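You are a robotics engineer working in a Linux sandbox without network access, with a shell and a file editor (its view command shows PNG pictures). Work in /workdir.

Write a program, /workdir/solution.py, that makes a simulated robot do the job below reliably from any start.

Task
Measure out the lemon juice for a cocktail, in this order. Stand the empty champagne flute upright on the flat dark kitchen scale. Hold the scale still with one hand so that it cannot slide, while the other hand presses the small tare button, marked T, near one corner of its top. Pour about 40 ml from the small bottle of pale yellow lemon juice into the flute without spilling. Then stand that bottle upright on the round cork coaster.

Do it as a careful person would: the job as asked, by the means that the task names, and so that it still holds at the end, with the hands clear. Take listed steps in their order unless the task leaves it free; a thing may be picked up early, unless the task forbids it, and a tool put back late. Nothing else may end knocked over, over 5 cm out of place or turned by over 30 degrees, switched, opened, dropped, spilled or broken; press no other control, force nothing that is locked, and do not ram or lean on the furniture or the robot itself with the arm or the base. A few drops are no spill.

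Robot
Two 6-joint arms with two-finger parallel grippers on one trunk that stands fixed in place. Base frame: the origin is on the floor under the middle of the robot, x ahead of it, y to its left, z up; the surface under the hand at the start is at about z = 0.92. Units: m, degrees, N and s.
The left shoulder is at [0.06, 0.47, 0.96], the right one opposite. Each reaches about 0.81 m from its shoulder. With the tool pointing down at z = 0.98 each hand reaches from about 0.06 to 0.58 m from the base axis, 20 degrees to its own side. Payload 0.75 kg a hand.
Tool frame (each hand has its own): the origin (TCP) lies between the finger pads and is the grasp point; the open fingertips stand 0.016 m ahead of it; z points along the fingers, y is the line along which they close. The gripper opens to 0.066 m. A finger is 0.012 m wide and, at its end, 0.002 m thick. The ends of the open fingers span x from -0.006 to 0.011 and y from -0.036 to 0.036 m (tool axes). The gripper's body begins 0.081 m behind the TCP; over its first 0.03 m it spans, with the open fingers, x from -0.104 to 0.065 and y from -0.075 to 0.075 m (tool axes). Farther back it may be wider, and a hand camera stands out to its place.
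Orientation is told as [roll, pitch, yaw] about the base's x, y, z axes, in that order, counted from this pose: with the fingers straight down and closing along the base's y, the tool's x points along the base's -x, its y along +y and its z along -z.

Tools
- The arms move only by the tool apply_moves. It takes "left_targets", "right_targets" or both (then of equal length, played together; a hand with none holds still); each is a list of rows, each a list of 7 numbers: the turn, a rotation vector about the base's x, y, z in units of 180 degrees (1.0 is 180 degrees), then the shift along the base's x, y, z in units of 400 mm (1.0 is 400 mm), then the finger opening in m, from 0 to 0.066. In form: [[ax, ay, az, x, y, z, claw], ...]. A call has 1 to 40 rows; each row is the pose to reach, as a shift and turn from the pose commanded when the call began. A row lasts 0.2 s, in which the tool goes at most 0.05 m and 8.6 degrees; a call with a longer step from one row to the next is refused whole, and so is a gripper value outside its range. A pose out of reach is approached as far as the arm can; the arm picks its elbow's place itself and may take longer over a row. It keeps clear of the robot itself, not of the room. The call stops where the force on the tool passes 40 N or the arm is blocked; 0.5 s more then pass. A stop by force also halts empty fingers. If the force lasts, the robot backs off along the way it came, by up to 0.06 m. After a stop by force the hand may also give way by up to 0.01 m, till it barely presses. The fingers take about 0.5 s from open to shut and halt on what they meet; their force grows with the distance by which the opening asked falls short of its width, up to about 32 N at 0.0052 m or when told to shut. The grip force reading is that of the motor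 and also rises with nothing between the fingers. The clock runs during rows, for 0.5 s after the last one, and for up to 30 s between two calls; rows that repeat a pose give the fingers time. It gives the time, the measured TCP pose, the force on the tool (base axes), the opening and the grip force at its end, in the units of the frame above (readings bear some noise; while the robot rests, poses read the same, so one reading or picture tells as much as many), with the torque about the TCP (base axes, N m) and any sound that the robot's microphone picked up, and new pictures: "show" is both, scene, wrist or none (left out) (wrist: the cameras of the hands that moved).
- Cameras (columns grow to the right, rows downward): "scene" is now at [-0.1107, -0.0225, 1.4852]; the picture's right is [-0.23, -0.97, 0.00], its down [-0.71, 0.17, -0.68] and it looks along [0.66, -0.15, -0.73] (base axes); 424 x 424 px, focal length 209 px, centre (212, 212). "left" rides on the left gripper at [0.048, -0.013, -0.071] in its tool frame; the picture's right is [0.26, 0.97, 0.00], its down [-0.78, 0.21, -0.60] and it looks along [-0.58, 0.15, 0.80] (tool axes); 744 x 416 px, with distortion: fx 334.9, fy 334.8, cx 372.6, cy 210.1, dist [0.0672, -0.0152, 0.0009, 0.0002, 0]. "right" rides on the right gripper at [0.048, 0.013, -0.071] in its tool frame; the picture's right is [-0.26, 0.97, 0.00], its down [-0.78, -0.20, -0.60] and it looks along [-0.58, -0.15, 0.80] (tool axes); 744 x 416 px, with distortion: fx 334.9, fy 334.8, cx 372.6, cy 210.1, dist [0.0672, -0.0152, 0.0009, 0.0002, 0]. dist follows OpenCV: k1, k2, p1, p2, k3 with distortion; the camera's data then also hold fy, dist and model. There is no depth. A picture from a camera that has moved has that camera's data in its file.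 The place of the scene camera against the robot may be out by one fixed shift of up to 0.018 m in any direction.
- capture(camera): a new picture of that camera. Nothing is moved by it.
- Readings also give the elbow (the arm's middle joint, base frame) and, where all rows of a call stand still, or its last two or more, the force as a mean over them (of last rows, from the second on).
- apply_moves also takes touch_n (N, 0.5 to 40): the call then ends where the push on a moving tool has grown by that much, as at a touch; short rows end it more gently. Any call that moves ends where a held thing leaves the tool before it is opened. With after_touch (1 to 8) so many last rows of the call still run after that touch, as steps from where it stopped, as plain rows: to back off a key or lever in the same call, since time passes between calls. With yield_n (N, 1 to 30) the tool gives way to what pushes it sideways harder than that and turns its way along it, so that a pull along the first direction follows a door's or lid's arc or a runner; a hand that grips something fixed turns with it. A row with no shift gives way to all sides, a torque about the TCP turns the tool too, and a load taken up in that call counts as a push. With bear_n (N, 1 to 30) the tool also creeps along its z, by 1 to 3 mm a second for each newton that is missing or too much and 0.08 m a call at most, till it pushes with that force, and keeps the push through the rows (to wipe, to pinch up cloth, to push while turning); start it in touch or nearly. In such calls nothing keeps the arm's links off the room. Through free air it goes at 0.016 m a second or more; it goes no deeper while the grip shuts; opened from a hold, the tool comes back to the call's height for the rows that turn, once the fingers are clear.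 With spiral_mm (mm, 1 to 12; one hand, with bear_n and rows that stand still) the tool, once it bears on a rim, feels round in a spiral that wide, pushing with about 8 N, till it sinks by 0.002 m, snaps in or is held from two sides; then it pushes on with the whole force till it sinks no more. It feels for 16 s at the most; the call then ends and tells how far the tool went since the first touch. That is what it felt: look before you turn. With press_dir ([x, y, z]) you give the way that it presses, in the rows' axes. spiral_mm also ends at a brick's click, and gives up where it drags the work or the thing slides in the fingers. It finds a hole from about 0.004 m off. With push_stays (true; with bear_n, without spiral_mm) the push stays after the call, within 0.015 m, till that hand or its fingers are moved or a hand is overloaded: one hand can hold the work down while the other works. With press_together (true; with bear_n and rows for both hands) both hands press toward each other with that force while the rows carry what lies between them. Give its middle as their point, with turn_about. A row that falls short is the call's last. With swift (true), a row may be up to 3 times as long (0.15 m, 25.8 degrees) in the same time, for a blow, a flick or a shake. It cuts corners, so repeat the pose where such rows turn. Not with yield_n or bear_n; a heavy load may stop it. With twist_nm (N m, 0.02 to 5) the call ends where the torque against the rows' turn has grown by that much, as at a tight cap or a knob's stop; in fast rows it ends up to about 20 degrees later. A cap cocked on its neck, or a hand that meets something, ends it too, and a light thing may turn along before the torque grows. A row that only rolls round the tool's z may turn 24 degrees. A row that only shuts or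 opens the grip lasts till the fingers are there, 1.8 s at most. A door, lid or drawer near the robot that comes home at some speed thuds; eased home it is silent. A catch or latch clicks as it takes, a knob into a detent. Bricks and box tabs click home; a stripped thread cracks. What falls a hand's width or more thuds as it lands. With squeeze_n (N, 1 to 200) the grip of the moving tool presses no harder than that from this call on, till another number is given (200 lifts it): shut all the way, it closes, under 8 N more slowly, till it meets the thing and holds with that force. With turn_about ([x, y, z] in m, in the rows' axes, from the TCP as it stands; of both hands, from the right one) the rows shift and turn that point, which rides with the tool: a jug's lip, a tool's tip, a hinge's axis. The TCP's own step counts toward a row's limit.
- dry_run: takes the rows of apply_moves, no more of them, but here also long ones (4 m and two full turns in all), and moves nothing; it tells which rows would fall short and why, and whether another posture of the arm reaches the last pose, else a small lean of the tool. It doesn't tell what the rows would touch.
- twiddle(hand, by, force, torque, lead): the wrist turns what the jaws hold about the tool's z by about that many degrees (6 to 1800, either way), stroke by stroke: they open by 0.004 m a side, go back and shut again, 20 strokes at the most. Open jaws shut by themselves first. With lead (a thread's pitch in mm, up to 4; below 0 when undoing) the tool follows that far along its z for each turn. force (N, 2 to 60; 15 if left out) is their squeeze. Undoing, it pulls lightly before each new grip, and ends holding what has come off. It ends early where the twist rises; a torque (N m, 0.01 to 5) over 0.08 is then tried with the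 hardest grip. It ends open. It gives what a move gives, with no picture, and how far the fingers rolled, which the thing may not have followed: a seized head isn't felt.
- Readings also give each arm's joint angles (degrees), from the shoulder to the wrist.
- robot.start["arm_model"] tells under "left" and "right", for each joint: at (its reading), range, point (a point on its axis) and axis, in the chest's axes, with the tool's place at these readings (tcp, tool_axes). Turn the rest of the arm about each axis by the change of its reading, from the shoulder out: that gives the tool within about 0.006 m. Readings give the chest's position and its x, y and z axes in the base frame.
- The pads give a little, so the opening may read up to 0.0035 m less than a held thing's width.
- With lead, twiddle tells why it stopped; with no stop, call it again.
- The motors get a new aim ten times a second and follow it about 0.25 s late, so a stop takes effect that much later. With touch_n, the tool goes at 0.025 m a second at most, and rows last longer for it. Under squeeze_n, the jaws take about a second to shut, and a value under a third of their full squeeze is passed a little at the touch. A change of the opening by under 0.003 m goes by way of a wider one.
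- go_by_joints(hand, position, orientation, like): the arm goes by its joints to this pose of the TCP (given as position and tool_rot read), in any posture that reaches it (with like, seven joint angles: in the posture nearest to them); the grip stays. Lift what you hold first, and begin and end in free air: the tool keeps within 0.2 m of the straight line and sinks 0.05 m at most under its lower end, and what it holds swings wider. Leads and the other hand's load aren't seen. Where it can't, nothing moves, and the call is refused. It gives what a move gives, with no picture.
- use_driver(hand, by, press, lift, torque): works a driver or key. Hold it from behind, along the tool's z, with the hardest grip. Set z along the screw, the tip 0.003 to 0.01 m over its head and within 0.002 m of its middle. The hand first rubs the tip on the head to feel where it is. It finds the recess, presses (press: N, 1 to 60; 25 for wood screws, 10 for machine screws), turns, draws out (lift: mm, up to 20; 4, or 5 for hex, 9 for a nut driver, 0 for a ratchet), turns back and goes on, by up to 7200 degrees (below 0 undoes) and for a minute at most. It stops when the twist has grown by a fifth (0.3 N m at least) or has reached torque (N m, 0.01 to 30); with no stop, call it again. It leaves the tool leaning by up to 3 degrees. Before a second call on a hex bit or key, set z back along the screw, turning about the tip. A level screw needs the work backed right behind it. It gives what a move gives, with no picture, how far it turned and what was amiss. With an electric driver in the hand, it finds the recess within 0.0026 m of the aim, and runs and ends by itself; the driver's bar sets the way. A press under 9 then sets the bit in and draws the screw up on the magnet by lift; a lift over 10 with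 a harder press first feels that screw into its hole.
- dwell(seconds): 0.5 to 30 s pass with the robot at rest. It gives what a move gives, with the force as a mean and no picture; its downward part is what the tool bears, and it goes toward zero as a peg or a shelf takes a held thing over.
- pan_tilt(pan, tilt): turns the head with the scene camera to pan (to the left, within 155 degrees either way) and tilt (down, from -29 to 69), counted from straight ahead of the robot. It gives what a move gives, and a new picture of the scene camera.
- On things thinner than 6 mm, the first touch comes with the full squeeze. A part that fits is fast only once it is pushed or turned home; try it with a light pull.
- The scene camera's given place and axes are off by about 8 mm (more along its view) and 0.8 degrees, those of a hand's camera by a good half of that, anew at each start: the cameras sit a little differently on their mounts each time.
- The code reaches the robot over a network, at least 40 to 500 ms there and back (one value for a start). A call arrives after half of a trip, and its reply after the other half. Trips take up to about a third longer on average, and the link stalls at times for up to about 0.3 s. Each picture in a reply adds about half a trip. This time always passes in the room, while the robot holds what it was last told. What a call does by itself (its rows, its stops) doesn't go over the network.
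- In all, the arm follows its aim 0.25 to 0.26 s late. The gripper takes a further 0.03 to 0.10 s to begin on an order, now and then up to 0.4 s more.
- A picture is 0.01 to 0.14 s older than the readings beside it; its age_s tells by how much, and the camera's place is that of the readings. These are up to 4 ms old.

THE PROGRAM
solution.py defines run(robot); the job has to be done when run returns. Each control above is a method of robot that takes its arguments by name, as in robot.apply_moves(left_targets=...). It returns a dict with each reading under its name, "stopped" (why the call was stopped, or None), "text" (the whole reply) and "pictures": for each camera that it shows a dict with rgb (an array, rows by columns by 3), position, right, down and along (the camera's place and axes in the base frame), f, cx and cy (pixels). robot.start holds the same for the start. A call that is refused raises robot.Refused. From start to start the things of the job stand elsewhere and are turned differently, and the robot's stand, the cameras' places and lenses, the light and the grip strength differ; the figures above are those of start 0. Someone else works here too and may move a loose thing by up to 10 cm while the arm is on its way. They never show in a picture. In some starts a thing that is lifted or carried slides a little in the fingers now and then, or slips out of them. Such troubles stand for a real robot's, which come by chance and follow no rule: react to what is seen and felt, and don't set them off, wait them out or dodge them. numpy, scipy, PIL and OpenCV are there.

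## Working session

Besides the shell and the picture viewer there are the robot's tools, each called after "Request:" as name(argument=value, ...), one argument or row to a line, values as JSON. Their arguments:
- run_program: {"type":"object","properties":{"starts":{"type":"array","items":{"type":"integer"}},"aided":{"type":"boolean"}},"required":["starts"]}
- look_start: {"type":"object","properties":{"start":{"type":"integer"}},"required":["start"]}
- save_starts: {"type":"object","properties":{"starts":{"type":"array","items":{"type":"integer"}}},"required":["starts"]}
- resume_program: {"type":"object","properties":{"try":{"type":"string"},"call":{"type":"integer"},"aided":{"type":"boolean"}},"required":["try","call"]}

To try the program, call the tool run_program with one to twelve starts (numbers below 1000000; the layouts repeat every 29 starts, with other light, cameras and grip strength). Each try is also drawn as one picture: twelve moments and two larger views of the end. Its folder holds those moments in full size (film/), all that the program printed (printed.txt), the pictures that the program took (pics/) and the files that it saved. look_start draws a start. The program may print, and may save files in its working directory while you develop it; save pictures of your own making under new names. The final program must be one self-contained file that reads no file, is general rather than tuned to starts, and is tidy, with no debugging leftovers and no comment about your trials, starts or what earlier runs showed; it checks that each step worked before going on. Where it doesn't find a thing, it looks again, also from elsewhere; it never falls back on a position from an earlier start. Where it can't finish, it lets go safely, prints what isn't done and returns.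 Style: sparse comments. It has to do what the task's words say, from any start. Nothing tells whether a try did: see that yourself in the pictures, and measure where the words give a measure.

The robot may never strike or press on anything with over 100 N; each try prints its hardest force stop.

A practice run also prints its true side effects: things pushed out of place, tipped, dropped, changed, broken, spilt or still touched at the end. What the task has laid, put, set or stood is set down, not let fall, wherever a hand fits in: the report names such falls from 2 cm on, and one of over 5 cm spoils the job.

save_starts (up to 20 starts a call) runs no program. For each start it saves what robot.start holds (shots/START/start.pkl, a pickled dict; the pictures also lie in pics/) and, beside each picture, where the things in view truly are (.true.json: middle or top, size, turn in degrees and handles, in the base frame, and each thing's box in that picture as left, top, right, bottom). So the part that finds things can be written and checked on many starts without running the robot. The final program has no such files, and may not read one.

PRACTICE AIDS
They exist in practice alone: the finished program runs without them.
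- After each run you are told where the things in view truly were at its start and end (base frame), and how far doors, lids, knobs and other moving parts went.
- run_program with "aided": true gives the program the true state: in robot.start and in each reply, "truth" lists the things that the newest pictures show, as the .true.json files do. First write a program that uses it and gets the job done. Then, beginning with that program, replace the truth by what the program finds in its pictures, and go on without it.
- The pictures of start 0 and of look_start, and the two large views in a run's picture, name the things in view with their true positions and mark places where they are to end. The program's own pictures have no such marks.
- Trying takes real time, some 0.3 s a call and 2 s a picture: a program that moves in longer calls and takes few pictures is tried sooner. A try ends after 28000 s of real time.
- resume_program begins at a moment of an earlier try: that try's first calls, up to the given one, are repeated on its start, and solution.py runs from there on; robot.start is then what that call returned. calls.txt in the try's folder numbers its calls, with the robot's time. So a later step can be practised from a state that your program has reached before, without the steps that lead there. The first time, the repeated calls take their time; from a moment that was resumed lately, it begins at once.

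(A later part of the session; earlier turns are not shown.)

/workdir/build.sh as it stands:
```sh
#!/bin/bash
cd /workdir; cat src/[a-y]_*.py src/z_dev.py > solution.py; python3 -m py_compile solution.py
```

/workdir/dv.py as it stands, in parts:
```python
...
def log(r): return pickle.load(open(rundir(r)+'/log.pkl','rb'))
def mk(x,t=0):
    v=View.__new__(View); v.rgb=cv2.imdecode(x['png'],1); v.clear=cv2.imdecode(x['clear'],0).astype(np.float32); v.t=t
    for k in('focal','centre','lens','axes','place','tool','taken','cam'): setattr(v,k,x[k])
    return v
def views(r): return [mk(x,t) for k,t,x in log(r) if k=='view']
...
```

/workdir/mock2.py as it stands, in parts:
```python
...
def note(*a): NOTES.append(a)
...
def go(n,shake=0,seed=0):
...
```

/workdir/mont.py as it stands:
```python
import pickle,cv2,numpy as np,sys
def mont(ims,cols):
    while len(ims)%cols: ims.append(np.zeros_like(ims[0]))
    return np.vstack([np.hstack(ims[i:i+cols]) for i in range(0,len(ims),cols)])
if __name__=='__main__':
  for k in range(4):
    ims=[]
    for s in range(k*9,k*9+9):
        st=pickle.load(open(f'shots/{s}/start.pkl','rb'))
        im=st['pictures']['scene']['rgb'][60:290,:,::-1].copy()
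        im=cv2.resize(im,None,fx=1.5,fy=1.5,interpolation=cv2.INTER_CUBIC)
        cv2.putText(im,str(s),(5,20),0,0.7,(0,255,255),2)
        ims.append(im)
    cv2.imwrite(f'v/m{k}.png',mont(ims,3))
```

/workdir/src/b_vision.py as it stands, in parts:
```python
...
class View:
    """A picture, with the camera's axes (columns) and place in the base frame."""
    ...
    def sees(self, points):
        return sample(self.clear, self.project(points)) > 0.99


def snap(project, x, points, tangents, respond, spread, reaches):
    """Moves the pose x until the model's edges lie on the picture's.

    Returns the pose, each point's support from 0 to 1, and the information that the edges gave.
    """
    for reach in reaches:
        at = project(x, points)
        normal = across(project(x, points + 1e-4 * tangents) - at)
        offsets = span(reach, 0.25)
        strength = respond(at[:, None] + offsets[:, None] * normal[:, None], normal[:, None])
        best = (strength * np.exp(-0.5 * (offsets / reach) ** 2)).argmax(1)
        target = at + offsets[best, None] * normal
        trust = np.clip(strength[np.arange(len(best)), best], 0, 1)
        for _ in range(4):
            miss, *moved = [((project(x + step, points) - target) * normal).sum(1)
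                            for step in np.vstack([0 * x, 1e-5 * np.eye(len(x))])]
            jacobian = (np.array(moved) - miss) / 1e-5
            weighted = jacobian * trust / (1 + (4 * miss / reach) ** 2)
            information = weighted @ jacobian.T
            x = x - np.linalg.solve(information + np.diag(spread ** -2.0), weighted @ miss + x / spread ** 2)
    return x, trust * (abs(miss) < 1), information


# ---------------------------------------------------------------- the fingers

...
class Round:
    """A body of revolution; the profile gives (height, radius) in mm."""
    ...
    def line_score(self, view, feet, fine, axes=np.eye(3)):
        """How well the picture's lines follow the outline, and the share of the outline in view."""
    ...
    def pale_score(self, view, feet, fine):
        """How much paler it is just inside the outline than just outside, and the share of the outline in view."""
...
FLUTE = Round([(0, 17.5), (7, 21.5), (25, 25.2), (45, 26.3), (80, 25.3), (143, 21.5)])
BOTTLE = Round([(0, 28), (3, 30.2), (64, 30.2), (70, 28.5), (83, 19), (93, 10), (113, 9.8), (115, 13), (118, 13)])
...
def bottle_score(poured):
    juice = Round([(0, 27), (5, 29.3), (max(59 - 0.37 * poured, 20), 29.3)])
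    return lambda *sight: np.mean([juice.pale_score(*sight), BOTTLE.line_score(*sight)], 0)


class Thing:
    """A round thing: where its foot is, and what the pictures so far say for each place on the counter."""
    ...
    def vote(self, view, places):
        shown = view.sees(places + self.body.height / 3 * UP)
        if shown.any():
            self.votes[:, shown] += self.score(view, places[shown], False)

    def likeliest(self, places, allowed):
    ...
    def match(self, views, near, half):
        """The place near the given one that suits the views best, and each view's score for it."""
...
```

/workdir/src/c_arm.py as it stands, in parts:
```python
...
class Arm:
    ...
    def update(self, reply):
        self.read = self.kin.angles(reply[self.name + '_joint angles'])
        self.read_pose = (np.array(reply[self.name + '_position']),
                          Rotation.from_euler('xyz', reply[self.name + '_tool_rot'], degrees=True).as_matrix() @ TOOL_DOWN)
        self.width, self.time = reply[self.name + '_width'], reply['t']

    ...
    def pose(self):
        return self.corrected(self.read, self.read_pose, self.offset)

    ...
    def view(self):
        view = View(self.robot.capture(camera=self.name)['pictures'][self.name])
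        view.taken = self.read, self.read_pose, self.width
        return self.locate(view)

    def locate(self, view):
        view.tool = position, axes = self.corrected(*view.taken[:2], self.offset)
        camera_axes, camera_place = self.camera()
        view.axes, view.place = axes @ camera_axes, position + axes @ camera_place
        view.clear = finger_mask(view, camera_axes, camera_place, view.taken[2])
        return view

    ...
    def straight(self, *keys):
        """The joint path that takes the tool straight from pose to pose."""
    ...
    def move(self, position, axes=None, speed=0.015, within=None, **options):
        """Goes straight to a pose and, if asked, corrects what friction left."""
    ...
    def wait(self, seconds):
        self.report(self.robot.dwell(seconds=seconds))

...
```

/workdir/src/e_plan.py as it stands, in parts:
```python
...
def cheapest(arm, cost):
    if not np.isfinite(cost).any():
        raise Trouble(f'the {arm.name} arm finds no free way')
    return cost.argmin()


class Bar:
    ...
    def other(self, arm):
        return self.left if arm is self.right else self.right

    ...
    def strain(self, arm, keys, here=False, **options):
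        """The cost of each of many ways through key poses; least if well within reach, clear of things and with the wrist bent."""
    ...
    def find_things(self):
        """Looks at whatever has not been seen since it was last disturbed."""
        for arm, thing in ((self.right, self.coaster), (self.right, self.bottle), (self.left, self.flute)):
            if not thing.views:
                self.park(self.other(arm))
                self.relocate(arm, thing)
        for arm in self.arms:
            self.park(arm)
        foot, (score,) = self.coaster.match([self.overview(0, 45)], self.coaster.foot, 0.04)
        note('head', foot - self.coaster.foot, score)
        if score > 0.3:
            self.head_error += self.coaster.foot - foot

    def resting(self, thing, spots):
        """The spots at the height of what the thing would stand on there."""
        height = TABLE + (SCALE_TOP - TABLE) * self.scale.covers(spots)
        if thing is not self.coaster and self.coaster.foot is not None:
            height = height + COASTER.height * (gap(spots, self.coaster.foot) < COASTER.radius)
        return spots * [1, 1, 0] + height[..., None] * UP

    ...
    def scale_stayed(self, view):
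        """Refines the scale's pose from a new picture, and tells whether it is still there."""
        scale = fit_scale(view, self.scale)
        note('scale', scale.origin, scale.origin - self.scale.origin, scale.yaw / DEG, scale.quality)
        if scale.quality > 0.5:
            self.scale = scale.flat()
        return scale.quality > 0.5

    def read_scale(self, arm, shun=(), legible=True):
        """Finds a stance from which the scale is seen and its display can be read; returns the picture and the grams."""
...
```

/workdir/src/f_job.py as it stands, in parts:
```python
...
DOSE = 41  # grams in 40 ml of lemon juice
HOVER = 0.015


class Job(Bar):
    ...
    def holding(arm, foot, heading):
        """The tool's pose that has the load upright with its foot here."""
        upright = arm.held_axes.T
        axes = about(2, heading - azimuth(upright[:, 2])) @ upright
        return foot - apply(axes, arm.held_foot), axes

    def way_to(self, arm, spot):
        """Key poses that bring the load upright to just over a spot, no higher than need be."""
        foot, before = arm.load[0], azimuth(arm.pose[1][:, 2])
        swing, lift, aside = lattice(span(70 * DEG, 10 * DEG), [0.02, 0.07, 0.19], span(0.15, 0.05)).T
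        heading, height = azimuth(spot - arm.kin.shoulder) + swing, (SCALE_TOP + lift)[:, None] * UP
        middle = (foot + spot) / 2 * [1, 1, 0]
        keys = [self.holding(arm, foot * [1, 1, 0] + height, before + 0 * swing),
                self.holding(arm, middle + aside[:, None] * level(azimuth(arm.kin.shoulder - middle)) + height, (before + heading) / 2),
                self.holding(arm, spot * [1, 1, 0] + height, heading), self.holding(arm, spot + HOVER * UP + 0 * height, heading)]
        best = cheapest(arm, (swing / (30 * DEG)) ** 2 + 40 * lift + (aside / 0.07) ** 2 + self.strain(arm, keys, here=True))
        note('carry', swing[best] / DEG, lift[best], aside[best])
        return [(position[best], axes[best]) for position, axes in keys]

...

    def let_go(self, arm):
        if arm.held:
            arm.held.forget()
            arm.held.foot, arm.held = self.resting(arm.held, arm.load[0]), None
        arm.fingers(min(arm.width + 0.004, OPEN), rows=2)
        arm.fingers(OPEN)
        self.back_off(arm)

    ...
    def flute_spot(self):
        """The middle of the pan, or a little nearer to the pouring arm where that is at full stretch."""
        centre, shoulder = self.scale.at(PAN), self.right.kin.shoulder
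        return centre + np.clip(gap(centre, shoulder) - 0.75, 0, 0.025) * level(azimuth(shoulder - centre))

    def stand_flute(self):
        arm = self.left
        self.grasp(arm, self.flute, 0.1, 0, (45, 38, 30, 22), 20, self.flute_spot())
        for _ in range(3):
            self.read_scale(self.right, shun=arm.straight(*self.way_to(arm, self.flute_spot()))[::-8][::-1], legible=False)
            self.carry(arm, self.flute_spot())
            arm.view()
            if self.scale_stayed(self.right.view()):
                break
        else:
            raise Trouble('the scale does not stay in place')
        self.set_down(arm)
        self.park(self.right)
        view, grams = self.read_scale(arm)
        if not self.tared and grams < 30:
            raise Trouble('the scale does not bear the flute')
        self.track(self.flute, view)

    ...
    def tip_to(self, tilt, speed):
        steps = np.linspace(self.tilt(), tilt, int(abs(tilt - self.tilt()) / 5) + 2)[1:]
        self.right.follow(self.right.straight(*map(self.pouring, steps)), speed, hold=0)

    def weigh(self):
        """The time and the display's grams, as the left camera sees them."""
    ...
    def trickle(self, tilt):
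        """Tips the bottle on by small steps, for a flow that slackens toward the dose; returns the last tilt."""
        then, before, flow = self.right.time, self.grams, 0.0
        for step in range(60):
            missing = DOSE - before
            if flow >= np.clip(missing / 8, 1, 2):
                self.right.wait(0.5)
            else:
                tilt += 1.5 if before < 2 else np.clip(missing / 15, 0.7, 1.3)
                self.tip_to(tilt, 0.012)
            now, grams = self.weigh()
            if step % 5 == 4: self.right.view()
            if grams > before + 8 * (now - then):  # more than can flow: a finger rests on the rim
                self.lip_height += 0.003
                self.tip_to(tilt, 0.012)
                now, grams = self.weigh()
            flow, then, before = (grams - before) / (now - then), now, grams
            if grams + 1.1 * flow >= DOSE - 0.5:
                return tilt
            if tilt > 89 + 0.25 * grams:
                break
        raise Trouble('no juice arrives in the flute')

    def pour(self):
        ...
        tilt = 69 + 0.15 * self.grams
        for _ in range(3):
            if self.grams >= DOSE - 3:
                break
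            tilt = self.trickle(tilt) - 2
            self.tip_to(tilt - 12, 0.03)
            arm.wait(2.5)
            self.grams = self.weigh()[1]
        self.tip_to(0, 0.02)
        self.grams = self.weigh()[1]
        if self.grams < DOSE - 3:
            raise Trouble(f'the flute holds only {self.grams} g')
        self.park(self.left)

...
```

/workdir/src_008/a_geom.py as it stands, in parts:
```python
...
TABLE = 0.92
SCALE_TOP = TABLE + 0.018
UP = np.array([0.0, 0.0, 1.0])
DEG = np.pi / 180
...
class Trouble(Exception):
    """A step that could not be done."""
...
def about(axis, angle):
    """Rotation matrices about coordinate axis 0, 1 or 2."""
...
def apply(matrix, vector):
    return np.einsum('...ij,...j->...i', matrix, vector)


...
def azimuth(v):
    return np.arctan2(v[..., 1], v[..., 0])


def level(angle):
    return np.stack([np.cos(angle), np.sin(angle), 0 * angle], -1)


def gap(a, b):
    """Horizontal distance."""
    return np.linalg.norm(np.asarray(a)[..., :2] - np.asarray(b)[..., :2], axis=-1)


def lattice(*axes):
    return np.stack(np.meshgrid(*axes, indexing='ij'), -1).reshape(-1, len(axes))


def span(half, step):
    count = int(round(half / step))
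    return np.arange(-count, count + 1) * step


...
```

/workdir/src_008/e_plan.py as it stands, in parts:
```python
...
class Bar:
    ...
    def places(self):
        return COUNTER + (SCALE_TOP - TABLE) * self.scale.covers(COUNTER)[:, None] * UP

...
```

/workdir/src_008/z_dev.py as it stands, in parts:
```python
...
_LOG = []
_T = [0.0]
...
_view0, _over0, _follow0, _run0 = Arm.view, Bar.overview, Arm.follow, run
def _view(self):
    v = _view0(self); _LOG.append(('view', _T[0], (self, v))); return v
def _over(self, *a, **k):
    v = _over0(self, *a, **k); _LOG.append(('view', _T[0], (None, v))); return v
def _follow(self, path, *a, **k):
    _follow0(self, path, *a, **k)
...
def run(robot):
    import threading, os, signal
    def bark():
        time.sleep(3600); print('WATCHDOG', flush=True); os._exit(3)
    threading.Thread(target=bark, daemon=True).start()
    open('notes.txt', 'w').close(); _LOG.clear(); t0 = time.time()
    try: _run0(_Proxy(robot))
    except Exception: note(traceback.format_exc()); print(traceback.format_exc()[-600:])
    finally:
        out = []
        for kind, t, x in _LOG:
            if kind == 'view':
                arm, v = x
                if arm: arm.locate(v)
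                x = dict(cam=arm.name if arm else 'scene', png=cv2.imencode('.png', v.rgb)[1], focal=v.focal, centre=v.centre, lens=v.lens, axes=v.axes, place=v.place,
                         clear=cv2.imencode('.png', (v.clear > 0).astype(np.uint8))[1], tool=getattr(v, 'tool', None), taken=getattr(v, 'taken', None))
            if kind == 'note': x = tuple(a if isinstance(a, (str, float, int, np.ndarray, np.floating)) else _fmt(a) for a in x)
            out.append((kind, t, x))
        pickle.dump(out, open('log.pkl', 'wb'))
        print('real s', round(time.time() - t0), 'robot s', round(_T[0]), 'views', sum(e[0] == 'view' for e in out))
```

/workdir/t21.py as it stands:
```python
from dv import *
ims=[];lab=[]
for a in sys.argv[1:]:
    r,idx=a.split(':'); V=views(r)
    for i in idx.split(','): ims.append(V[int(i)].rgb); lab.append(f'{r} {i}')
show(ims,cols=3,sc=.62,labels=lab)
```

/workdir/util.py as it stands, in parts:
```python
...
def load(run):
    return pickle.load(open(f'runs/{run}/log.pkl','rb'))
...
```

```bash
cd /workdir && cat runs/009_start9/notes.txt | cut -c1-200 | tail -90
```

```text
   0.0 v-1 STEP find the scale
   1.2 v0 guess [0.48 0.135 0.938] -88.0 0.5425
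  58.8 v14 survey [0.4521 0.1088 0.938] -87.6 [0.8959 5.0 2.4 2.0 2.5 2.0 0.9102 1.0448 3.8 3.6 4.0 6.6 4.5 1.2279] (0.7824 0.8675 0.7024 0.9354 0.9595 0.828 0.8261 0.8483 0.9299 0.9604 0.9341 0.8319 
  58.8 v14 STEP find the flute, the bottle and the coaster
  85.4 v15 seek coaster [0.648 -0.021 0.92] [0.8952]
  88.9 v16 seek coaster [0.648 -0.021 0.92] [0.8952 0.9432]
  92.5 v17 seek bottle [0.4785 -0.1565 0.92] [0.6553]
  97.1 v18 seek bottle [0.479 -0.1565 0.92] [0.6548 0.5873]
 110.1 v21 seek flute [0.5885 0.322 0.92] [0.5102]
 113.3 v22 seek flute [0.5875 0.3215 0.92] [0.503 0.5258]
 117.6 v23 head [0.0255 0.0205 0.] 0.6599
 117.6 v23 STEP stand the flute on the scale
 120.9 v24 track flute [0.589 0.3205 0.92] [0.0015 -0.001 0.] 0.4632 rival 0.4632 0.
 120.9 v24 grasp flute 0. 45.0
 124.0 v25 track flute [0.5845 0.321 0.92] [-0.0035 0. 0.] 0.372 rival 0.372 0.
 126.7 v26 track flute [0.5945 0.3165 0.92] [0.006 -0.004 0.] 0.3469 rival 0.3469 0.
 133.8 v26 grip 0.0503 [0.0012 0.0012 0.0991]
 133.8 v27 carry 0. 0.02 0.
 140.2 v28 scale [0.4506 0.1088 0.9378] [-0.0015 0. -0.0002] -87.8 0.7221
 140.2 v28 grams 0
 140.2 v28 carry -10.0 0.02 0.
 148.6 v30 scale [0.4506 0.1089 0.9382] [-0. 0. 0.0002] -88.0 0.6533
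 151.5 v30 set [0.471 0.1071 0.9371] 0.938 0.0503
 166.9 v32 scale [0.4516 0.1094 0.9379] [0.0011 0.0006 -0.0001] -87.5 0.7478
 166.9 v32 grams 115
 166.9 v32 track flute [0.4705 0.1091 0.938] [-0.0005 0.002 0.] 0.4958 rival 0.4958 0.
 166.9 v32 STEP tare the scale
 166.9 v32 hover left -15.0 60.0
 180.6 v33 scale [0.4501 0.1091 0.9378] [-0.0015 -0.0004 -0.0002] -87.8 0.7022
 180.6 v33 grams 115
 186.6 v33 press [0.0016 -0.0019 0.0012]
 189.2 v35 scale [0.4516 0.1096 0.9372] [0.0015 0.0006 -0.0008] -87.8 0.6206
 189.2 v35 grams 115
 189.2 v35 hover right 15.0 45.0
 207.3 v35 press [-0.0011 0.0013 -0.0017]
 222.7 v37 scale [0.4512 0.1095 0.9372] [-0.0004 -0.0001 -0.0008] -87.8 0.6678
 222.7 v37 grams 0
 222.7 v37 track flute [0.478 0.1161 0.938] [0.0075 0.007 0.] 0.509 rival 0.509 0.
 222.7 v37 STEP pour 40 ml of juice
 226.7 v38 track bottle [0.479 -0.156 0.92] [0. 0.0005 0.] 0.6545 rival 0.6545 0.
 226.7 v38 grasp bottle -24.0 6.0
 230.4 v39 track bottle [0.478 -0.1535 0.92] [-0.001 0.0025 0.] 0.6121 rival 0.6121 0.
 233.9 v40 track bottle [0.4735 -0.1535 0.92] [-0.005 0.001 0.] 0.6184 rival 0.6184 0.
 245.6 v40 grip 0.0183 [-0.0027 0. 0.1039]
 245.6 v41 pour -20.0 1.
 251.3 v42 scale [0.4496 0.1111 0.9385] [-0.0016 0.0016 0.0005] -87.3 0.7411
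 251.3 v42 grams 0
 262.8 v44 track flute [0.4665 0.1096 0.938] [-0.003 0.0005 0.] 0.4852 rival 0.4852 0.
 272.1 v46 weigh 0 70.3 [-0.0008 0.0001 -0.0016] 0.018
 273.4 v47 weigh 0 71.6 [-0.0007 -0.0002 -0.0018] 0.018
 274.9 v48 weigh 0 72.9 [-0.0005 -0. -0.0009] 0.018
 276.4 v49 weigh 0 74.8 [0.0001 -0.0012 0.0028] 0.018
 277.8 v50 weigh 0 75.9 [0.0007 -0.0004 0.0003] 0.018
 279.6 v52 weigh 0 77.6 [0.0003 -0.0004 -0.0001] 0.018
 280.9 v53 weigh 5 79.4 [0.0001 0. -0.0015] 0.018
 284.5 v54 weigh 11 79.5 [-0.0002 0.0005 -0.0017] 0.0179
 287.9 v55 weigh 14 80.6 [0.0002 0.0009 -0.0022] 0.0179
 291.5 v56 weigh 19 81.9 [-0.0003 0.0009 -0.0002] 0.0179
 296.4 v58 weigh 25 82.7 [-0. -0.0009 0.0017] 0.0179
 300.0 v59 weigh 30 84.1 [-0.0002 -0.0004 0.003] 0.0179
 303.6 v60 weigh 34 84.1 [-0.0003 0.0002 0.0027] 0.0179
 307.4 v61 weigh 36 84.1 [-0.0005 0.0007 0.0021] 0.0179
 310.6 v62 weigh 38 85.3 [-0.0006 0.001 0.0023] 0.0179
 315.3 v64 weigh 43 85.6 [0.0003 0.0002 -0.0004] 0.0179
 323.2 v65 weigh 44 71.6 [0.0012 0.001 -0.0095] 0.0179
 331.3 v66 weigh 44 0.9727 [-0.0002 0.0006 -0.0005] 0.0179
 337.0 v66 STEP stand the bottle on the coaster
 339.0 v67 coaster 0. 0. [0. 0.092 0.] 0.1359
 339.0 v67 carry -20.0 0.02 0.
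 354.9 v68 coaster 0.3207 0.4059 [0.002 0.004 0.] 0.6913
 358.6 v68 set [0.6492 -0.0163 0.925] 0.926 0.0179
 368.6 v69 STEP find the flute, the bottle and the coaster
 374.5 v70 track coaster [0.647 -0.02 0.92] [-0.001 0.001 0.] 0.8133 rival 0.8133 0.
 378.8 v71 track bottle [0.6472 -0.0218 0.926] [-0.002 -0.0055 0.] 0.3158 rival 0.3158 0.
 387.9 v72 head [0.01 -0.0015 0.] 0.5966
```

```bash
cd /workdir && grep -n "weigh" runs/008_start0/notes.txt | cut -c1-60 | head -30; awk 'NR>=1' runs/009_start9/calls.txt | grep -E " 2(7[5-9]|8[0-9]|9[0-3])\.[0-9]" | cut -c1-160 | head -40; head -5 runs/009_start9/calls.txt
```

```text
44: 258.7 v46 weigh 0 69.9 [0.0004 0. 0.0005] 0.0198
45: 260.3 v47 weigh 0 71.8 [0.0007 -0.0003 -0.0004] 0.0198
46: 261.6 v48 weigh 0 73.0 [-0.0009 0.0001 -0.0007] 0.0198
47: 262.8 v49 weigh 0 74.1 [0.0003 0.0004 0.0012] 0.0198
48: 264.1 v50 weigh 0 76.1 [-0.0002 0.0005 -0.0014] 0.0198
49: 265.4 v51 weigh 0 77.5 [0.0005 -0.0002 0.0005] 0.0198
50: 267.0 v53 weigh 7 79.1 [-0.0008 0.0011 0.0002] 0.0198
51: 268.5 v54 weigh 12 79.2 [-0.0009 0.0012 0.0002] 0.0198
52: 270.1 v55 weigh 15 79.2 [-0.0008 0.0014 0.0002] 0.0198
53: 271.3 v56 weigh 16 79.2 [-0.0007 0.0014 0.0002] 0.0198
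54: 272.6 v57 weigh 18 80.7 [-0.0002 0.0003 -0.0002] 0.0198
55: 274.1 v59 weigh 22 81.9 [-0.0003 0.0004 -0.0005] 0.0198
56: 275.7 v60 weigh 26 81.9 [-0.0003 0.0005 -0.0003] 0.0198
57: 277.2 v61 weigh 28 81.9 [-0.0001 0.0005 -0.0001] 0.0198
58: 278.4 v62 weigh 30 82.4 [0.0007 -0.0008 -0.0001] 0.0197
59: 279.9 v63 weigh 32 82.5 [0.0008 -0.0009 -0.0001] 0.0197
60: 281.8 v65 weigh 34 82.5 [0.0008 -0.0008 -0.0002] 0.0197
61: 283.3 v66 weigh 35 82.5 [0.0009 -0.0008 -0.0002] 0.0197
62: 284.5 v67 weigh 36 82.6 [0.0001 -0.0002 -0.0008] 0.0197
63: 286.1 v68 weigh 36 82.7 [-0.0001 -0.0002 -0.0011] 0.0197
64: 287.3 v69 weigh 37 83.2 [0.0007 -0.0002 -0.0008] 0.0197
65: 289.2 v71 weigh 38 83.2 [0.0006 -0.0003 -0.0008] 0.0197
66: 290.7 v72 weigh 39 83.2 [0.0004 -0.0003 -0.0007] 0.0197
67: 292.4 v73 weigh 40 83.2 [0.0003 -0.0003 -0.0006] 0.0197
68: 294.1 v74 weigh 40 69.8 [-0.0001 0.0015 -0.0022] 0.0197
69: 296.6 v75 weigh 40 69.7 [-0.0006 0.0015 -0.0024] 0.0197
127 275.1 s capture
128 276.4 s apply_moves
129 276.6 s capture
130 277.8 s apply_moves
131 278.1 s capture
132 278.6 s capture
133 279.6 s apply_moves
134 279.9 s capture
135 280.9 s apply_moves
136 281.9 s capture
137 284.5 s dwell
138 285.4 s capture
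139 287.9 s apply_moves
140 288.9 s capture
141 291.5 s apply_moves
142 292.5 s capture
1 1.2 s pan_tilt
2 6.8 s apply_moves
3 7.0 s capture
4 10.6 s apply_moves
5 10.8 s capture
```

```bash
cd /workdir && for s in 11 17 22 26; do echo == $s; grep "weigh" runs/009_start$s/notes.txt | awk '{printf "%s:%s:%s  ", $1,$4,$5}'; echo; done; for s in 0 3 10; do echo == 008 $s; grep "weigh" runs/008_start$s/notes.txt | awk '{printf "%s:%s:%s  ", $1,$4,$5}'; echo; done
```

```text
== 11
259.2:0:70.1  260.4:0:71.4  261.6:0:73.2  262.8:0:74.7  264.8:0:76.3  266.0:0:77.4  267.0:4:79.2  268.4:9:79.4  269.6:13:79.4  272.9:16:79.5  277.4:20:80.9  280.5:24:81.8  283.6:29:82.7  286.9:33:83.2  290.2:35:83.1  294.9:36:83.6  298.0:38:84.4  300.9:41:85.4  308.4:45:71.6  316.0:45:0.7851  
== 17
279.1:0:69.6  280.6:0:71.8  284.4:0:73.2  288.0:0:74.2  291.7:0:76.1  296.8:4:77.9  300.2:8:79.0  303.8:14:80.0  307.3:21:81.7  311.0:26:81.9  316.4:30:83.4  320.0:35:83.3  323.8:36:83.2  327.5:38:84.3  331.4:42:85.3  341.3:45:71.3  349.8:None:0.912  349.8:None:0.912  
== 22
271.0:0:69.8  272.5:0:71.4  275.9:0:73.0  279.2:0:74.2  282.7:0:76.3  287.7:0:77.5  291.4:6:78.9  295.0:13:80.3  298.4:21:82.2  302.1:27:82.3  307.4:30:83.2  310.8:33:83.4  314.0:35:84.2  317.2:38:84.7  320.5:44:86.0  330.5:48:71.9  338.5:48:1.0909  
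== 26
280.3:0:70.3  283.7:0:71.9  287.2:0:73.7  290.6:0:74.9  294.1:0:76.3  299.3:3:78.3  302.9:7:79.0  306.3:12:80.2  310.0:20:81.8  314.6:24:81.9  319.7:27:83.3  323.2:33:83.9  326.9:35:83.7  330.8:36:84.2  334.4:39:85.5  339.3:44:86.1  347.4:47:73.1  355.6:47:1.3113  
== 008 0
258.7:0:69.9  260.3:0:71.8  261.6:0:73.0  262.8:0:74.1  264.1:0:76.1  265.4:0:77.5  267.0:7:79.1  268.5:12:79.2  270.1:15:79.2  271.3:16:79.2  272.6:18:80.7  274.1:22:81.9  275.7:26:81.9  277.2:28:81.9  278.4:30:82.4  279.9:32:82.5  281.8:34:82.5  283.3:35:82.5  284.5:36:82.6  286.1:36:82.7  287.3:37:83.2  289.2:38:83.2  290.7:39:83.2  292.4:40:83.2  294.1:40:69.8  296.6:40:69.7  
== 008 3
250.6:0:69.5  252.2:0:71.1  253.6:0:73.0  255.1:0:74.4  256.6:0:75.5  258.1:0:77.3  259.7:0:78.7  261.1:0:80.6  262.4:7:81.7  263.9:11:81.8  265.4:13:81.8  266.9:16:82.6  268.4:19:82.8  269.9:20:82.7  271.6:21:84.7  272.8:26:85.7  274.6:32:85.9  276.2:35:86.0  277.7:36:86.0  279.2:37:86.1  280.7:38:86.1  282.6:39:86.1  284.1:39:86.1  285.5:39:86.5  286.8:40:86.7  288.4:41:73.3  291.0:41:73.3  
== 008 10
251.5:0:69.3  253.1:0:71.1  254.4:0:72.8  255.6:0:74.5  257.0:0:75.8  258.5:0:77.5  260.0:0:78.6  261.4:4:80.6  263.0:10:80.7  264.5:13:80.7  266.2:14:80.7  267.8:15:81.9  269.0:19:83.4  270.5:24:83.5  272.2:27:83.5  273.7:28:83.5  275.5:30:84.7  276.9:34:85.0  278.5:35:84.9  279.7:36:85.1  281.2:37:85.1  283.1:38:85.0  284.6:39:85.0  286.1:40:85.1  287.9:40:71.7  290.4:40:71.7  
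```

```bash
cd /workdir && cat t28.py util.py | head -40; python3 t21.py 009_start9:29,30 009_start11:29,30 009_start17:29,30 008_start0:29,30 008_start3:30; python3 - <<'E'
import json,glob
d=json.load(open(glob.glob('/workdir/shots/0/pics/*scene*.true.json')[0]))
for t in (d if isinstance(d,list) else d.get('things',d)): print({k:v for k,v in t.items() if k!='box'})
E
```

```text
import sys,glob,cv2
from util import show
fs=sorted(glob.glob(f'runs/{sys.argv[1]}/pics/*.png')); a,b=map(int,sys.argv[2:4])
show([cv2.imread(f)[:,:,::-1] for f in fs[a:b]],cols=3,sc=.62,labels=[f.split('/')[-1] for f in fs[a:b]])
import pickle,cv2,numpy as np
from mont import mont
def load(run):
    return pickle.load(open(f'runs/{run}/log.pkl','rb'))
def pics(run,cam=None):
    out=[]
    for i,(tag,r) in enumerate(load(run)):
        for k,p in r.get('pictures',{}).items():
            if cam is None or k==cam: out.append((i,tag,k,p,r))
    return out
def show(ims,out='v/a.png',cols=3,sc=0.6,labels=None,flip=True):
    o=[]
    H=max(i.shape[0] for i in ims); W=max(i.shape[1] for i in ims)
    for n,im in enumerate(ims):
        if im.ndim==2: im=np.dstack([im]*3)
        im=np.clip(im,0,255).astype(np.uint8)[:,:,::-1]
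        if flip and im.shape[1]==744: im=im[::-1,::-1]
        c=np.zeros((H,W,3),np.uint8); c[:im.shape[0],:im.shape[1]]=im
        c=cv2.resize(c,None,fx=sc,fy=sc,interpolation=cv2.INTER_AREA if sc<1 else cv2.INTER_CUBIC)
        cv2.putText(c,str(labels[n] if labels else n),(4,14),0,0.45,(0,255,255),1); o.append(c)
    cv2.imwrite(out,mont(o,cols))
{'name': 'champagne flute', 'centre': [0.591, 0.04, 0.991], 'size': [0.054, 0.054, 0.143], 'yaw': -37.0, 'tilt': 0, 'foot_top_z': [0.92, 1.063]}
{'name': 'kitchen scale pan', 'top': [0.413, -0.096, 0.938], 'size': [0.146, 0.14], 'yaw': -91.0}
{'name': 'kitchen scale', 'centre': [0.395, -0.096, 0.929], 'size': [0.17, 0.22, 0.018], 'yaw': -91.0, 'tilt': 0, 'foot_top_z': [0.92, 0.938]}
{'name': 'lemon juice bottle', 'centre': [0.386, -0.273, 0.979], 'size': [0.062, 0.062, 0.118], 'yaw': -110.0, 'tilt': 0, 'foot_top_z': [0.92, 1.038]}
{'name': 'coaster', 'centre': [0.659, -0.247, 0.923], 'size': [0.1, 0.1, 0.006], 'yaw': -121.0, 'tilt': 0, 'foot_top_z': [0.92, 0.926]}
{'name': 'dial', 'centre': [0.585, 0.55, 0.968], 'moves': 'turns', 'axis': [0.0, 0.0, -1.0], 'pivot': [0.585, 0.55, 0.959], 'now': 0.0, 'shut_open': [0.0, 355.0]}
{'name': 'gin stopper', 'centre': [0.565, 0.395, 0.932], 'size': [0.033, 0.033, 0.025], 'yaw': -90.0, 'tilt': 180, 'foot_top_z': [0.92, 0.945]}
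{'name': 'kitchen timer', 'centre': [0.585, 0.55, 0.937], 'size': [0.062, 0.062, 0.034], 'yaw': -90.0, 'tilt': 0, 'foot_top_z': [0.92, 0.954]}
{'name': 'bar spoon', 'centre': [0.545, -0.71, 0.924], 'size': [0.29, 0.024, 0.007], 'yaw': -88.0, 'tilt': 0, 'foot_top_z': [0.92, 0.927], 'handles': [[0.543, -0.667, 0.923]]}
```

View /workdir/v/a.png

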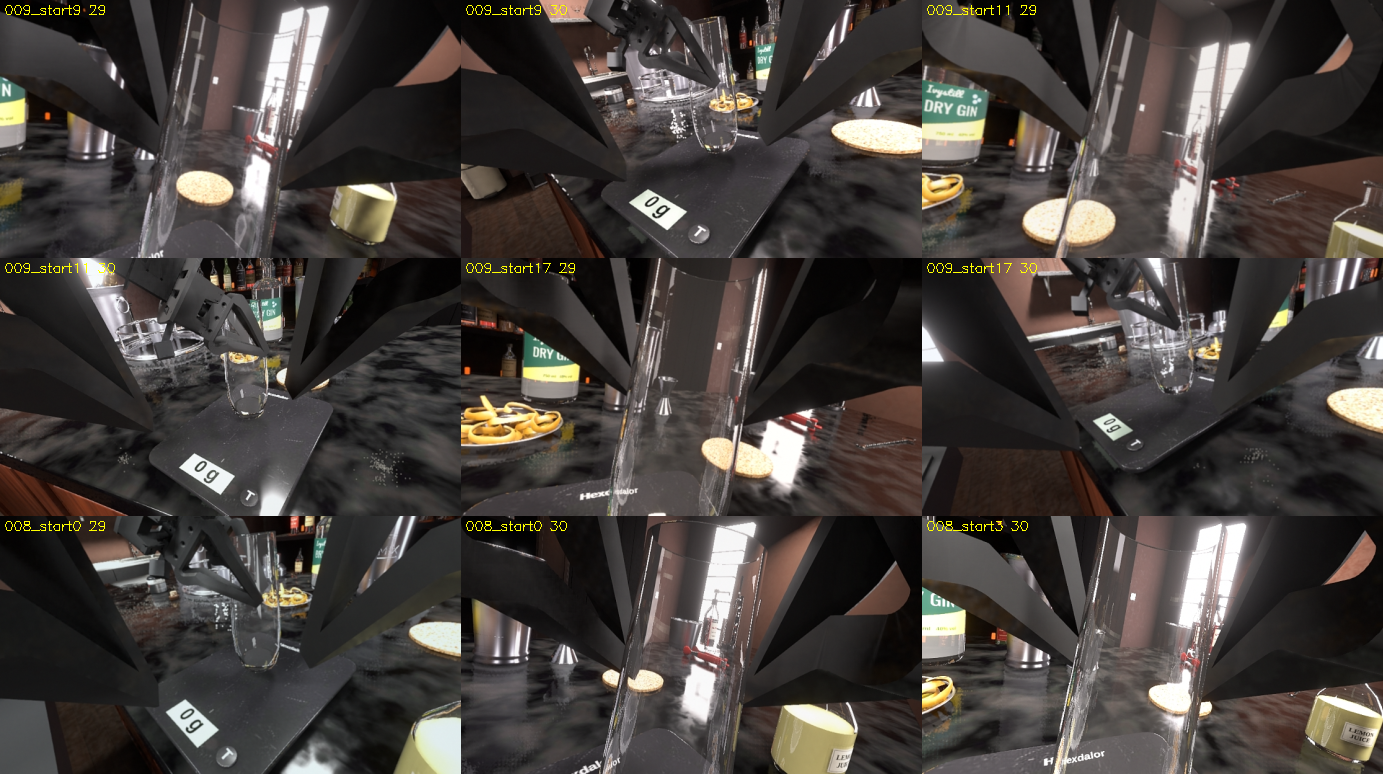

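```bash
cd /workdir && cat > t32.py <<'E'
from dv import *
def hover_views(r):
    L=log(r); out=[]; pend=None; cur=None; left=None
    for k,t,x in L:
        if k=='note' and x[0]=='grip' and x[1]>.035: pend=x
        if k=='note' and x[0]=='set': cur=None
        if k=='view' and x['cam']=='left':
            p,R=x['tool']
            if pend is not None: cur=(R.T@(-pend[2])*[1,0,1],R.T); pend=None; left=None
            elif cur: left=x
        if k=='view' and x['cam']=='right' and cur and left: out.append((mk(left),mk(x),cur)); left=None
    return out
def posed(foot,axes,xs):
    up=axes[:,2]; tw=about(1,xs[:,1]); ahead=np.cross([0,1,0],up)
    return apply(tw,foot-xs[:,:1]*up)+xs[:,2:3]*ahead+xs[:,3:]*[0,1,0], tw@axes
for r in ('009_start9','009_start11','009_start17','009_start22','009_start26'):
    for lv,rv,(f0,a0) in hover_views(r):
        p,R=lv.tool; t=time.time()
        for name,xs in (('2d',lattice(span(.008,.002),span(36*DEG,1.5*DEG),[0],[0])),('3d',lattice(span(.008,.002),span(36*DEG,2*DEG),span(.008,.002),[0])),('wide',lattice(np.arange(-.008,.04,.002),span(36*DEG,2*DEG),span(.008,.002),[0]))):
            f,a=posed(f0,a0,xs); s,n=FLUTE.line_score(rv,p+f@R.T,False,R@a); b=s.argmax(); far=abs(xs[:,1]-xs[b,1])>8*DEG
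            print(r[4:],name,f'slide {xs[b,0]*1e3:.0f} pitch {xs[b,1]/DEG:.1f} dx {xs[b,2]*1e3:.0f} s {s[b]:.2f} n {n[b]:.2f} rival {s[far].max():.2f}',end=' | ')
        print(round(time.time()-t,1))
E
timeout 300 python3 t32.py
```

```text
start9 2d slide -4 pitch 1.5 dx 0 s 0.34 n 1.00 rival 0.10 | start9 3d slide -2 pitch -2.0 dx -2 s 0.34 n 1.00 rival 0.19 | start9 wide slide -2 pitch -2.0 dx -2 s 0.34 n 1.00 rival 0.19 | 0.3
start11 2d slide -8 pitch 6.0 dx 0 s 0.15 n 1.00 rival 0.08 | start11 3d slide -8 pitch 0.0 dx -8 s 0.28 n 1.00 rival 0.15 | start11 wide slide -8 pitch 0.0 dx -8 s 0.28 n 1.00 rival 0.15 | 0.3
start17 2d slide -2 pitch 1.5 dx 0 s 0.21 n 1.00 rival 0.09 | start17 3d slide -2 pitch 0.0 dx -2 s 0.25 n 1.00 rival 0.11 | start17 wide slide -2 pitch 0.0 dx -2 s 0.25 n 1.00 rival 0.11 | 0.3
start22 2d slide -8 pitch 3.0 dx 0 s 0.34 n 1.00 rival 0.14 | start22 3d slide -8 pitch 0.0 dx -4 s 0.38 n 1.00 rival 0.22 | start22 wide slide -8 pitch 0.0 dx -4 s 0.38 n 1.00 rival 0.22 | 0.3
start26 2d slide -4 pitch 4.5 dx 0 s 0.17 n 0.74 rival 0.05 | start26 3d slide -2 pitch 0.0 dx -4 s 0.27 n 0.83 rival 0.12 | start26 wide slide -2 pitch 0.0 dx -4 s 0.27 n 0.83 rival 0.12 | 0.3
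```

```bash
cd /workdir && cp -r src src_009 && python3 - <<'E'
import re
def sub(path, old, new, count=1):
    s=open(path).read(); assert s.count(old)>=1, (path, old); open(path,'w').write(s.replace(old,new) if count==0 else s.replace(old,new,count))

# memory
sub('src/b_vision.py','''        shown = view.sees(places + self.body.height / 3 * UP)
        if shown.any():
            self.votes[:, shown] += self.score(view, places[shown], False)
''','''        shown = np.flatnonzero(view.sees(places + self.body.height / 3 * UP))
        for first in range(0, len(shown), 6000):
            some = shown[first:first + 6000]
            self.votes[:, some] += self.score(view, places[some], False)
''')
sub('src/b_vision.py','''    juice = Round([(0, 27), (5, 29.3), (max(59 - 0.37 * poured, 20), 29.3)])
    return lambda *sight: np.mean([juice.pale_score(*sight), BOTTLE.line_score(*sight)], 0)
''','''    """Scores the bottle by its glass and, except against the pale coaster, by its juice."""
    juice = Round([(0, 27), (5, 29.3), (max(59 - 0.37 * poured, 20), 29.3)])

    def score(view, feet, fine):
        lines = BOTTLE.line_score(view, feet, fine)
        return np.where(feet[:, 2] > TABLE, lines, np.mean([lines, juice.pale_score(view, feet, fine)], 0))

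    return score
''')
sub('src/e_plan.py','self.coaster.foot, 0.04)','self.coaster.foot, 0.06)')

# dev logger
sub('src/z_dev.py','''def _view(self):
    v = _view0(self); _LOG.append(('view', _T[0], (self, v))); return v
def _over(self, *a, **k):
    v = _over0(self, *a, **k); _LOG.append(('view', _T[0], (None, v))); return v
''','''def _slim(v):
    s = View.__new__(View); s.__dict__.update({k: getattr(v, k, None) for k in ('focal', 'centre', 'lens', 'axes', 'place', 'tool', 'taken')})
    s.png, s.mask = cv2.imencode('.png', v.rgb)[1], cv2.imencode('.png', (v.clear > 0).astype(np.uint8))[1]
    return s
def _view(self):
    v = _view0(self); _LOG.append(('view', _T[0], (self, _slim(v)))); return v
def _over(self, *a, **k):
    v = _over0(self, *a, **k); _LOG.append(('view', _T[0], (None, _slim(v)))); return v
''')
sub('src/z_dev.py','''                if arm: arm.locate(v)
                x = dict(cam=arm.name if arm else 'scene', png=cv2.imencode('.png', v.rgb)[1], focal=v.focal, centre=v.centre, lens=v.lens, axes=v.axes, place=v.place,
                         clear=cv2.imencode('.png', (v.clear > 0).astype(np.uint8))[1], tool=getattr(v, 'tool', None), taken=getattr(v, 'taken', None))
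''','''                if arm:
                    v.rgb = cv2.imdecode(v.png, 1); arm.locate(v); v.mask = cv2.imencode('.png', (v.clear > 0).astype(np.uint8))[1]; v.rgb = v.clear = None
                x = dict(cam=arm.name if arm else 'scene', png=v.png, focal=v.focal, centre=v.centre, lens=v.lens, axes=v.axes, place=v.place,
                         clear=v.mask, tool=v.tool, taken=v.taken)
''')
sub('src/z_dev.py',"'views', sum(e[0] == 'view' for e in out))","'views', sum(e[0] == 'view' for e in out), 'MB', __import__('resource').getrusage(0).ru_maxrss // 1024)")
E
cat > t33.py <<'E'
from dv import *
for r,idx in (('009_start22',range(66,76)),('009_start26',range(66,76)),('009_start9',range(69,73)),('009_start11',range(70,76))):
    L=log(r); V=views(r); f=[x[1] for k,t,x in L if k=='note' and x[0]=='set'][-1]; ts=[t for k,t,x in L if k=='note' and x[0]=='set'][-1]
    th=Thing('b',BOTTLE,bottle_score(45),.27); foot=np.r_[f[:2],TABLE+.006]
    for i in idx:
        if i<len(V) and V[i].cam!='scene' and V[i].t>ts+3 and V[i].sees(foot[None]+.04*UP)[0]:
            a,(s,)=th.match([V[i]],foot,.01); b,(q,)=th.match([V[i]],foot,.11); print(r,i,np.round((a-foot)*1e3)[:2],round(s,2),round(q,2),round(gap(a,b),3))
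E
timeout 300 python3 t33.py
```

```text
009_start22 69 [ 0. -1.] 0.38 0.38 0.0
009_start22 70 [ 0. -2.] 0.28 0.28 0.0
009_start22 71 [ 3. -1.] 0.2 0.2 0.0
009_start22 72 [4. 1.] 0.27 0.27 0.0
009_start22 73 [4. 0.] 0.31 0.31 0.0
009_start22 74 [ 2. -1.] 0.32 0.32 0.0
009_start22 75 [4. 0.] 0.32 0.32 0.0
009_start26 70 [0. 0.] 0.37 0.37 0.0
009_start26 71 [ 1. -2.] 0.26 0.26 0.0
009_start26 72 [1. 1.] 0.27 0.27 0.0
009_start26 73 [2. 2.] 0.34 0.34 0.0
009_start26 74 [1. 1.] 0.28 0.28 0.0
009_start26 75 [ 2. -1.] 0.29 0.29 0.0
009_start9 70 [-7. -7.] 0.28 0.28 0.0
009_start9 71 [-5. -7.] 0.27 0.27 0.0
009_start11 72 [ 1. -1.] 0.45 0.45 0.0
009_start11 73 [ 2. -1.] 0.44 0.44 0.0
```

```bash
cd /workdir && python3 - <<'E'
def sub(path, old, new):
    s=open(path).read(); assert s.count(old)==1, (path, old, s.count(old)); open(path,'w').write(s.replace(old,new))
sub('src/b_vision.py','''        lines = BOTTLE.line_score(view, feet, fine)
        return np.where(feet[:, 2] > TABLE, lines, np.mean([lines, juice.pale_score(view, feet, fine)], 0))
''','''        lines, seen = BOTTLE.line_score(view, feet, fine)
        return np.where(feet[:, 2] > TABLE, [1.25 * lines, seen], np.mean([(lines, seen), juice.pale_score(view, feet, fine)], 0))
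''')
s=open('src/f_job.py').read()
a=s.index('    def way_to('); b=s.index('    def let_go(')
s=s[:a]+'''    def slid(self, arm):
        """Tells from the grip's width whether the tapering flute has slid in the fingers, and allows for it."""
        slide = (arm.held_width - arm.width) / FLUTE_TAPER
        if arm.held is not self.flute or abs(slide) < 0.004:
            return False
        note('SLID', slide, arm.width)
        arm.held_foot, arm.held_width = arm.held_foot - slide * arm.held_axes[:, 2], arm.width
        return True

    @staticmethod
    def swung(arm, view):
        """Tells from a side view whether the load has swung between the fingers, and allows for it."""
        position, axes = arm.pose
        pitch, up, ahead = lattice(span(40 * DEG, 2 * DEG), span(0.01, 0.002), span(0.01, 0.002)).T
        swings, slack = about(1, pitch), up[:, None] * UP + ahead[:, None] * level(azimuth(axes[:, 2]))
        score = arm.held.body.line_score(view, position + apply(axes @ swings, arm.held_foot) + slack, False, axes @ swings @ arm.held_axes)[0]
        best = score.argmax()
        note('swing', pitch[best] / DEG, up[best], ahead[best], score[best], score[abs(pitch) < 5 * DEG].max())
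        if score[best] < max(0.18, score[abs(pitch) < 5 * DEG].max() + 0.04):
            return False
        arm.held_foot, arm.held_axes = swings[best] @ arm.held_foot, swings[best] @ arm.held_axes
        return True

    def way_to(self, arm, spot):
        """Places of the foot and headings that bring the load to just over a spot, no higher than need be."""
        foot, before = arm.load[0], azimuth(arm.pose[1][:, 2])
        swing, lift, aside = lattice(span(70 * DEG, 10 * DEG), [0.03, 0.07, 0.19], span(0.15, 0.05)).T
        heading, height = azimuth(spot - arm.kin.shoulder) + swing, (SCALE_TOP + lift)[:, None] * UP
        middle = (foot + spot) / 2 * [1, 1, 0]
        keys = [(foot * [1, 1, 0] + height, before + 0 * swing),
                (middle + aside[:, None] * level(azimuth(arm.kin.shoulder - middle)) + height, (before + heading) / 2),
                (spot * [1, 1, 0] + height, heading), (spot + HOVER * UP + 0 * height, heading)]
        best = cheapest(arm, (swing / (30 * DEG)) ** 2 + 40 * lift + (aside / 0.07) ** 2
                        + self.strain(arm, [self.holding(arm, *key) for key in keys], here=True))
        note('carry', swing[best] / DEG, lift[best], aside[best])
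        return np.array([np.r_[foot[best], heading[best]] for foot, heading in keys])

    def carry(self, arm, spot):
        """Goes in short legs, and lifts the load clear again whenever it has slid."""
        keys = self.way_to(arm, spot)
        legs = [np.linspace(a, b, int(gap(a, b) / 0.05) + 2)[1:] for a, b in zip(keys, keys[1:])]
        for stop in np.vstack([keys[0], *legs]):
            for _ in range(3):
                arm.move(*self.holding(arm, stop[:3], stop[3]), speed=0.015)
                if not self.slid(arm):
                    break
                arm.view(); self.other(arm).view()
        arm.move(*self.holding(arm, keys[-1, :3], keys[-1, 3]), within=0.003)

    def set_down(self, arm):
        """Lowers the load till it stands, and lets it go."""
        floor = self.resting(arm.held, arm.load[0])[2]
        for depth in (0.006, 0.013, 0.02):
            self.slid(arm)
            position, axes = arm.pose
            arm.move(position + (floor - depth - arm.load[0][2]) * UP, axes, speed=0.005, hold=2, free=False)
            if arm.load[0][2] > floor - depth + 0.003:
                break
        note('set', arm.load[0], floor, arm.width)
        arm.view()
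        self.let_go(arm)

'''+s[b:]
open('src/f_job.py','w').write(s)
sub('src/f_job.py','HOVER = 0.015\n','HOVER = 0.015\nFLUTE_TAPER = 0.12  # change of width with height where it is gripped\n')
sub('src/f_job.py','''        for _ in range(3):
            self.read_scale(self.right, shun=arm.straight(*self.way_to(arm, self.flute_spot()))[::-8][::-1], legible=False)
            self.carry(arm, self.flute_spot())
            arm.view()
            if self.scale_stayed(self.right.view()):
                break
        else:
            raise Trouble('the scale does not stay in place')
''','''        for _ in range(4):
            way = arm.straight(*(self.holding(arm, key[:3], key[3]) for key in self.way_to(arm, self.flute_spot())))
            self.read_scale(self.right, shun=way[::-8][::-1], legible=False)
            self.carry(arm, self.flute_spot())
            arm.view()
            view = self.right.view()
            if not self.slid(arm) and not self.swung(arm, view) and self.scale_stayed(view):
                break
        else:
            raise Trouble('the flute does not come to hang straight over the pan')
''')
sub('src/f_job.py','''            flow, then, before = (grams - before) / (now - then), now, grams
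            if grams + 1.1 * flow >= DOSE - 0.5:
                return tilt
''','''            flow = (grams - before) / (now - then)
            if grams + flow * (0.4 + 0.5 * (now - then)) >= DOSE - 1 or (grams >= DOSE - 2 and flow < 0.5):
                return tilt
            then, before = now, grams
''')
sub('src/f_job.py','''            if flow >= np.clip(missing / 8, 1, 2):
                self.right.wait(0.5)
''','''            if flow >= min(missing / 5, 2):
                self.right.wait(0.5)
''')
sub('src/f_job.py','np.clip(missing / 15, 0.7, 1.3)','np.clip(missing / 15, 0.6, 1.3)')
sub('src/f_job.py','''        self.tip_to(0, 0.02)
        self.grams = self.weigh()[1]
''','''        self.tip_to(0, 0.02)
''')
E
./build.sh && timeout 500 python3 mock2.py 0 0 7 13 22
```

```text
Done: the scale shows 38 g of juice.
0 t 334 calls 235 pics 80 cpu 16 jump 11 [('grasp', 0.0, 45.0), ('carry', 0.0, 0.03, 0.0), ('carry', 0.0, 0.03, 0.0), ('hover', -15.0, 60.0), ('hover', 0.0, 50.0), ('grasp', -32.0, 6.0), ('pour', -25.0, 1.0), ('carry', -10.0, 0.03, 0.0)]
Done: the scale shows 41 g of juice.
7 t 350 calls 242 pics 79 cpu 18 jump 11 [('grasp', 0.0, 45.0), ('carry', 0.0, 0.03, 0.0), ('carry', -10.0, 0.03, 0.0), ('hover', -7.5, 60.0), ('hover', 37.5, 45.0), ('grasp', 32.0, 6.0), ('pour', 15.0, -1.0), ('carry', 20.0, 0.03, 0.05)]
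Done: the scale shows 41 g of juice.
13 t 338 calls 240 pics 82 cpu 17 jump 11 [('grasp', -16.0, 38.0), ('carry', 0.0, 0.03, 0.0), ('carry', 0.0, 0.03, 0.0), ('hover', -15.0, 60.0), ('hover', 22.5, 45.0), ('grasp', 32.0, 6.0), ('pour', 30.0, -1.0), ('carry', 10.0, 0.03, 0.1)]
Done: the scale shows 42 g of juice.
22 t 336 calls 240 pics 83 cpu 18 jump 11 [('grasp', 0.0, 45.0), ('carry', 0.0, 0.03, 0.0), ('carry', -10.0, 0.03, 0.0), ('hover', -15.0, 60.0), ('hover', -30.0, 50.0), ('grasp', 24.0, 6.0), ('pour', 20.0, -1.0), ('carry', 10.0, 0.03, 0.05)]
```

```bash
cd /workdir && sed -i 's|if flow >= min(missing / 5, 2):|if flow >= np.clip(missing / 8, 0.8, 2):|' src/f_job.py && ./build.sh
```

```text
(no output)
```

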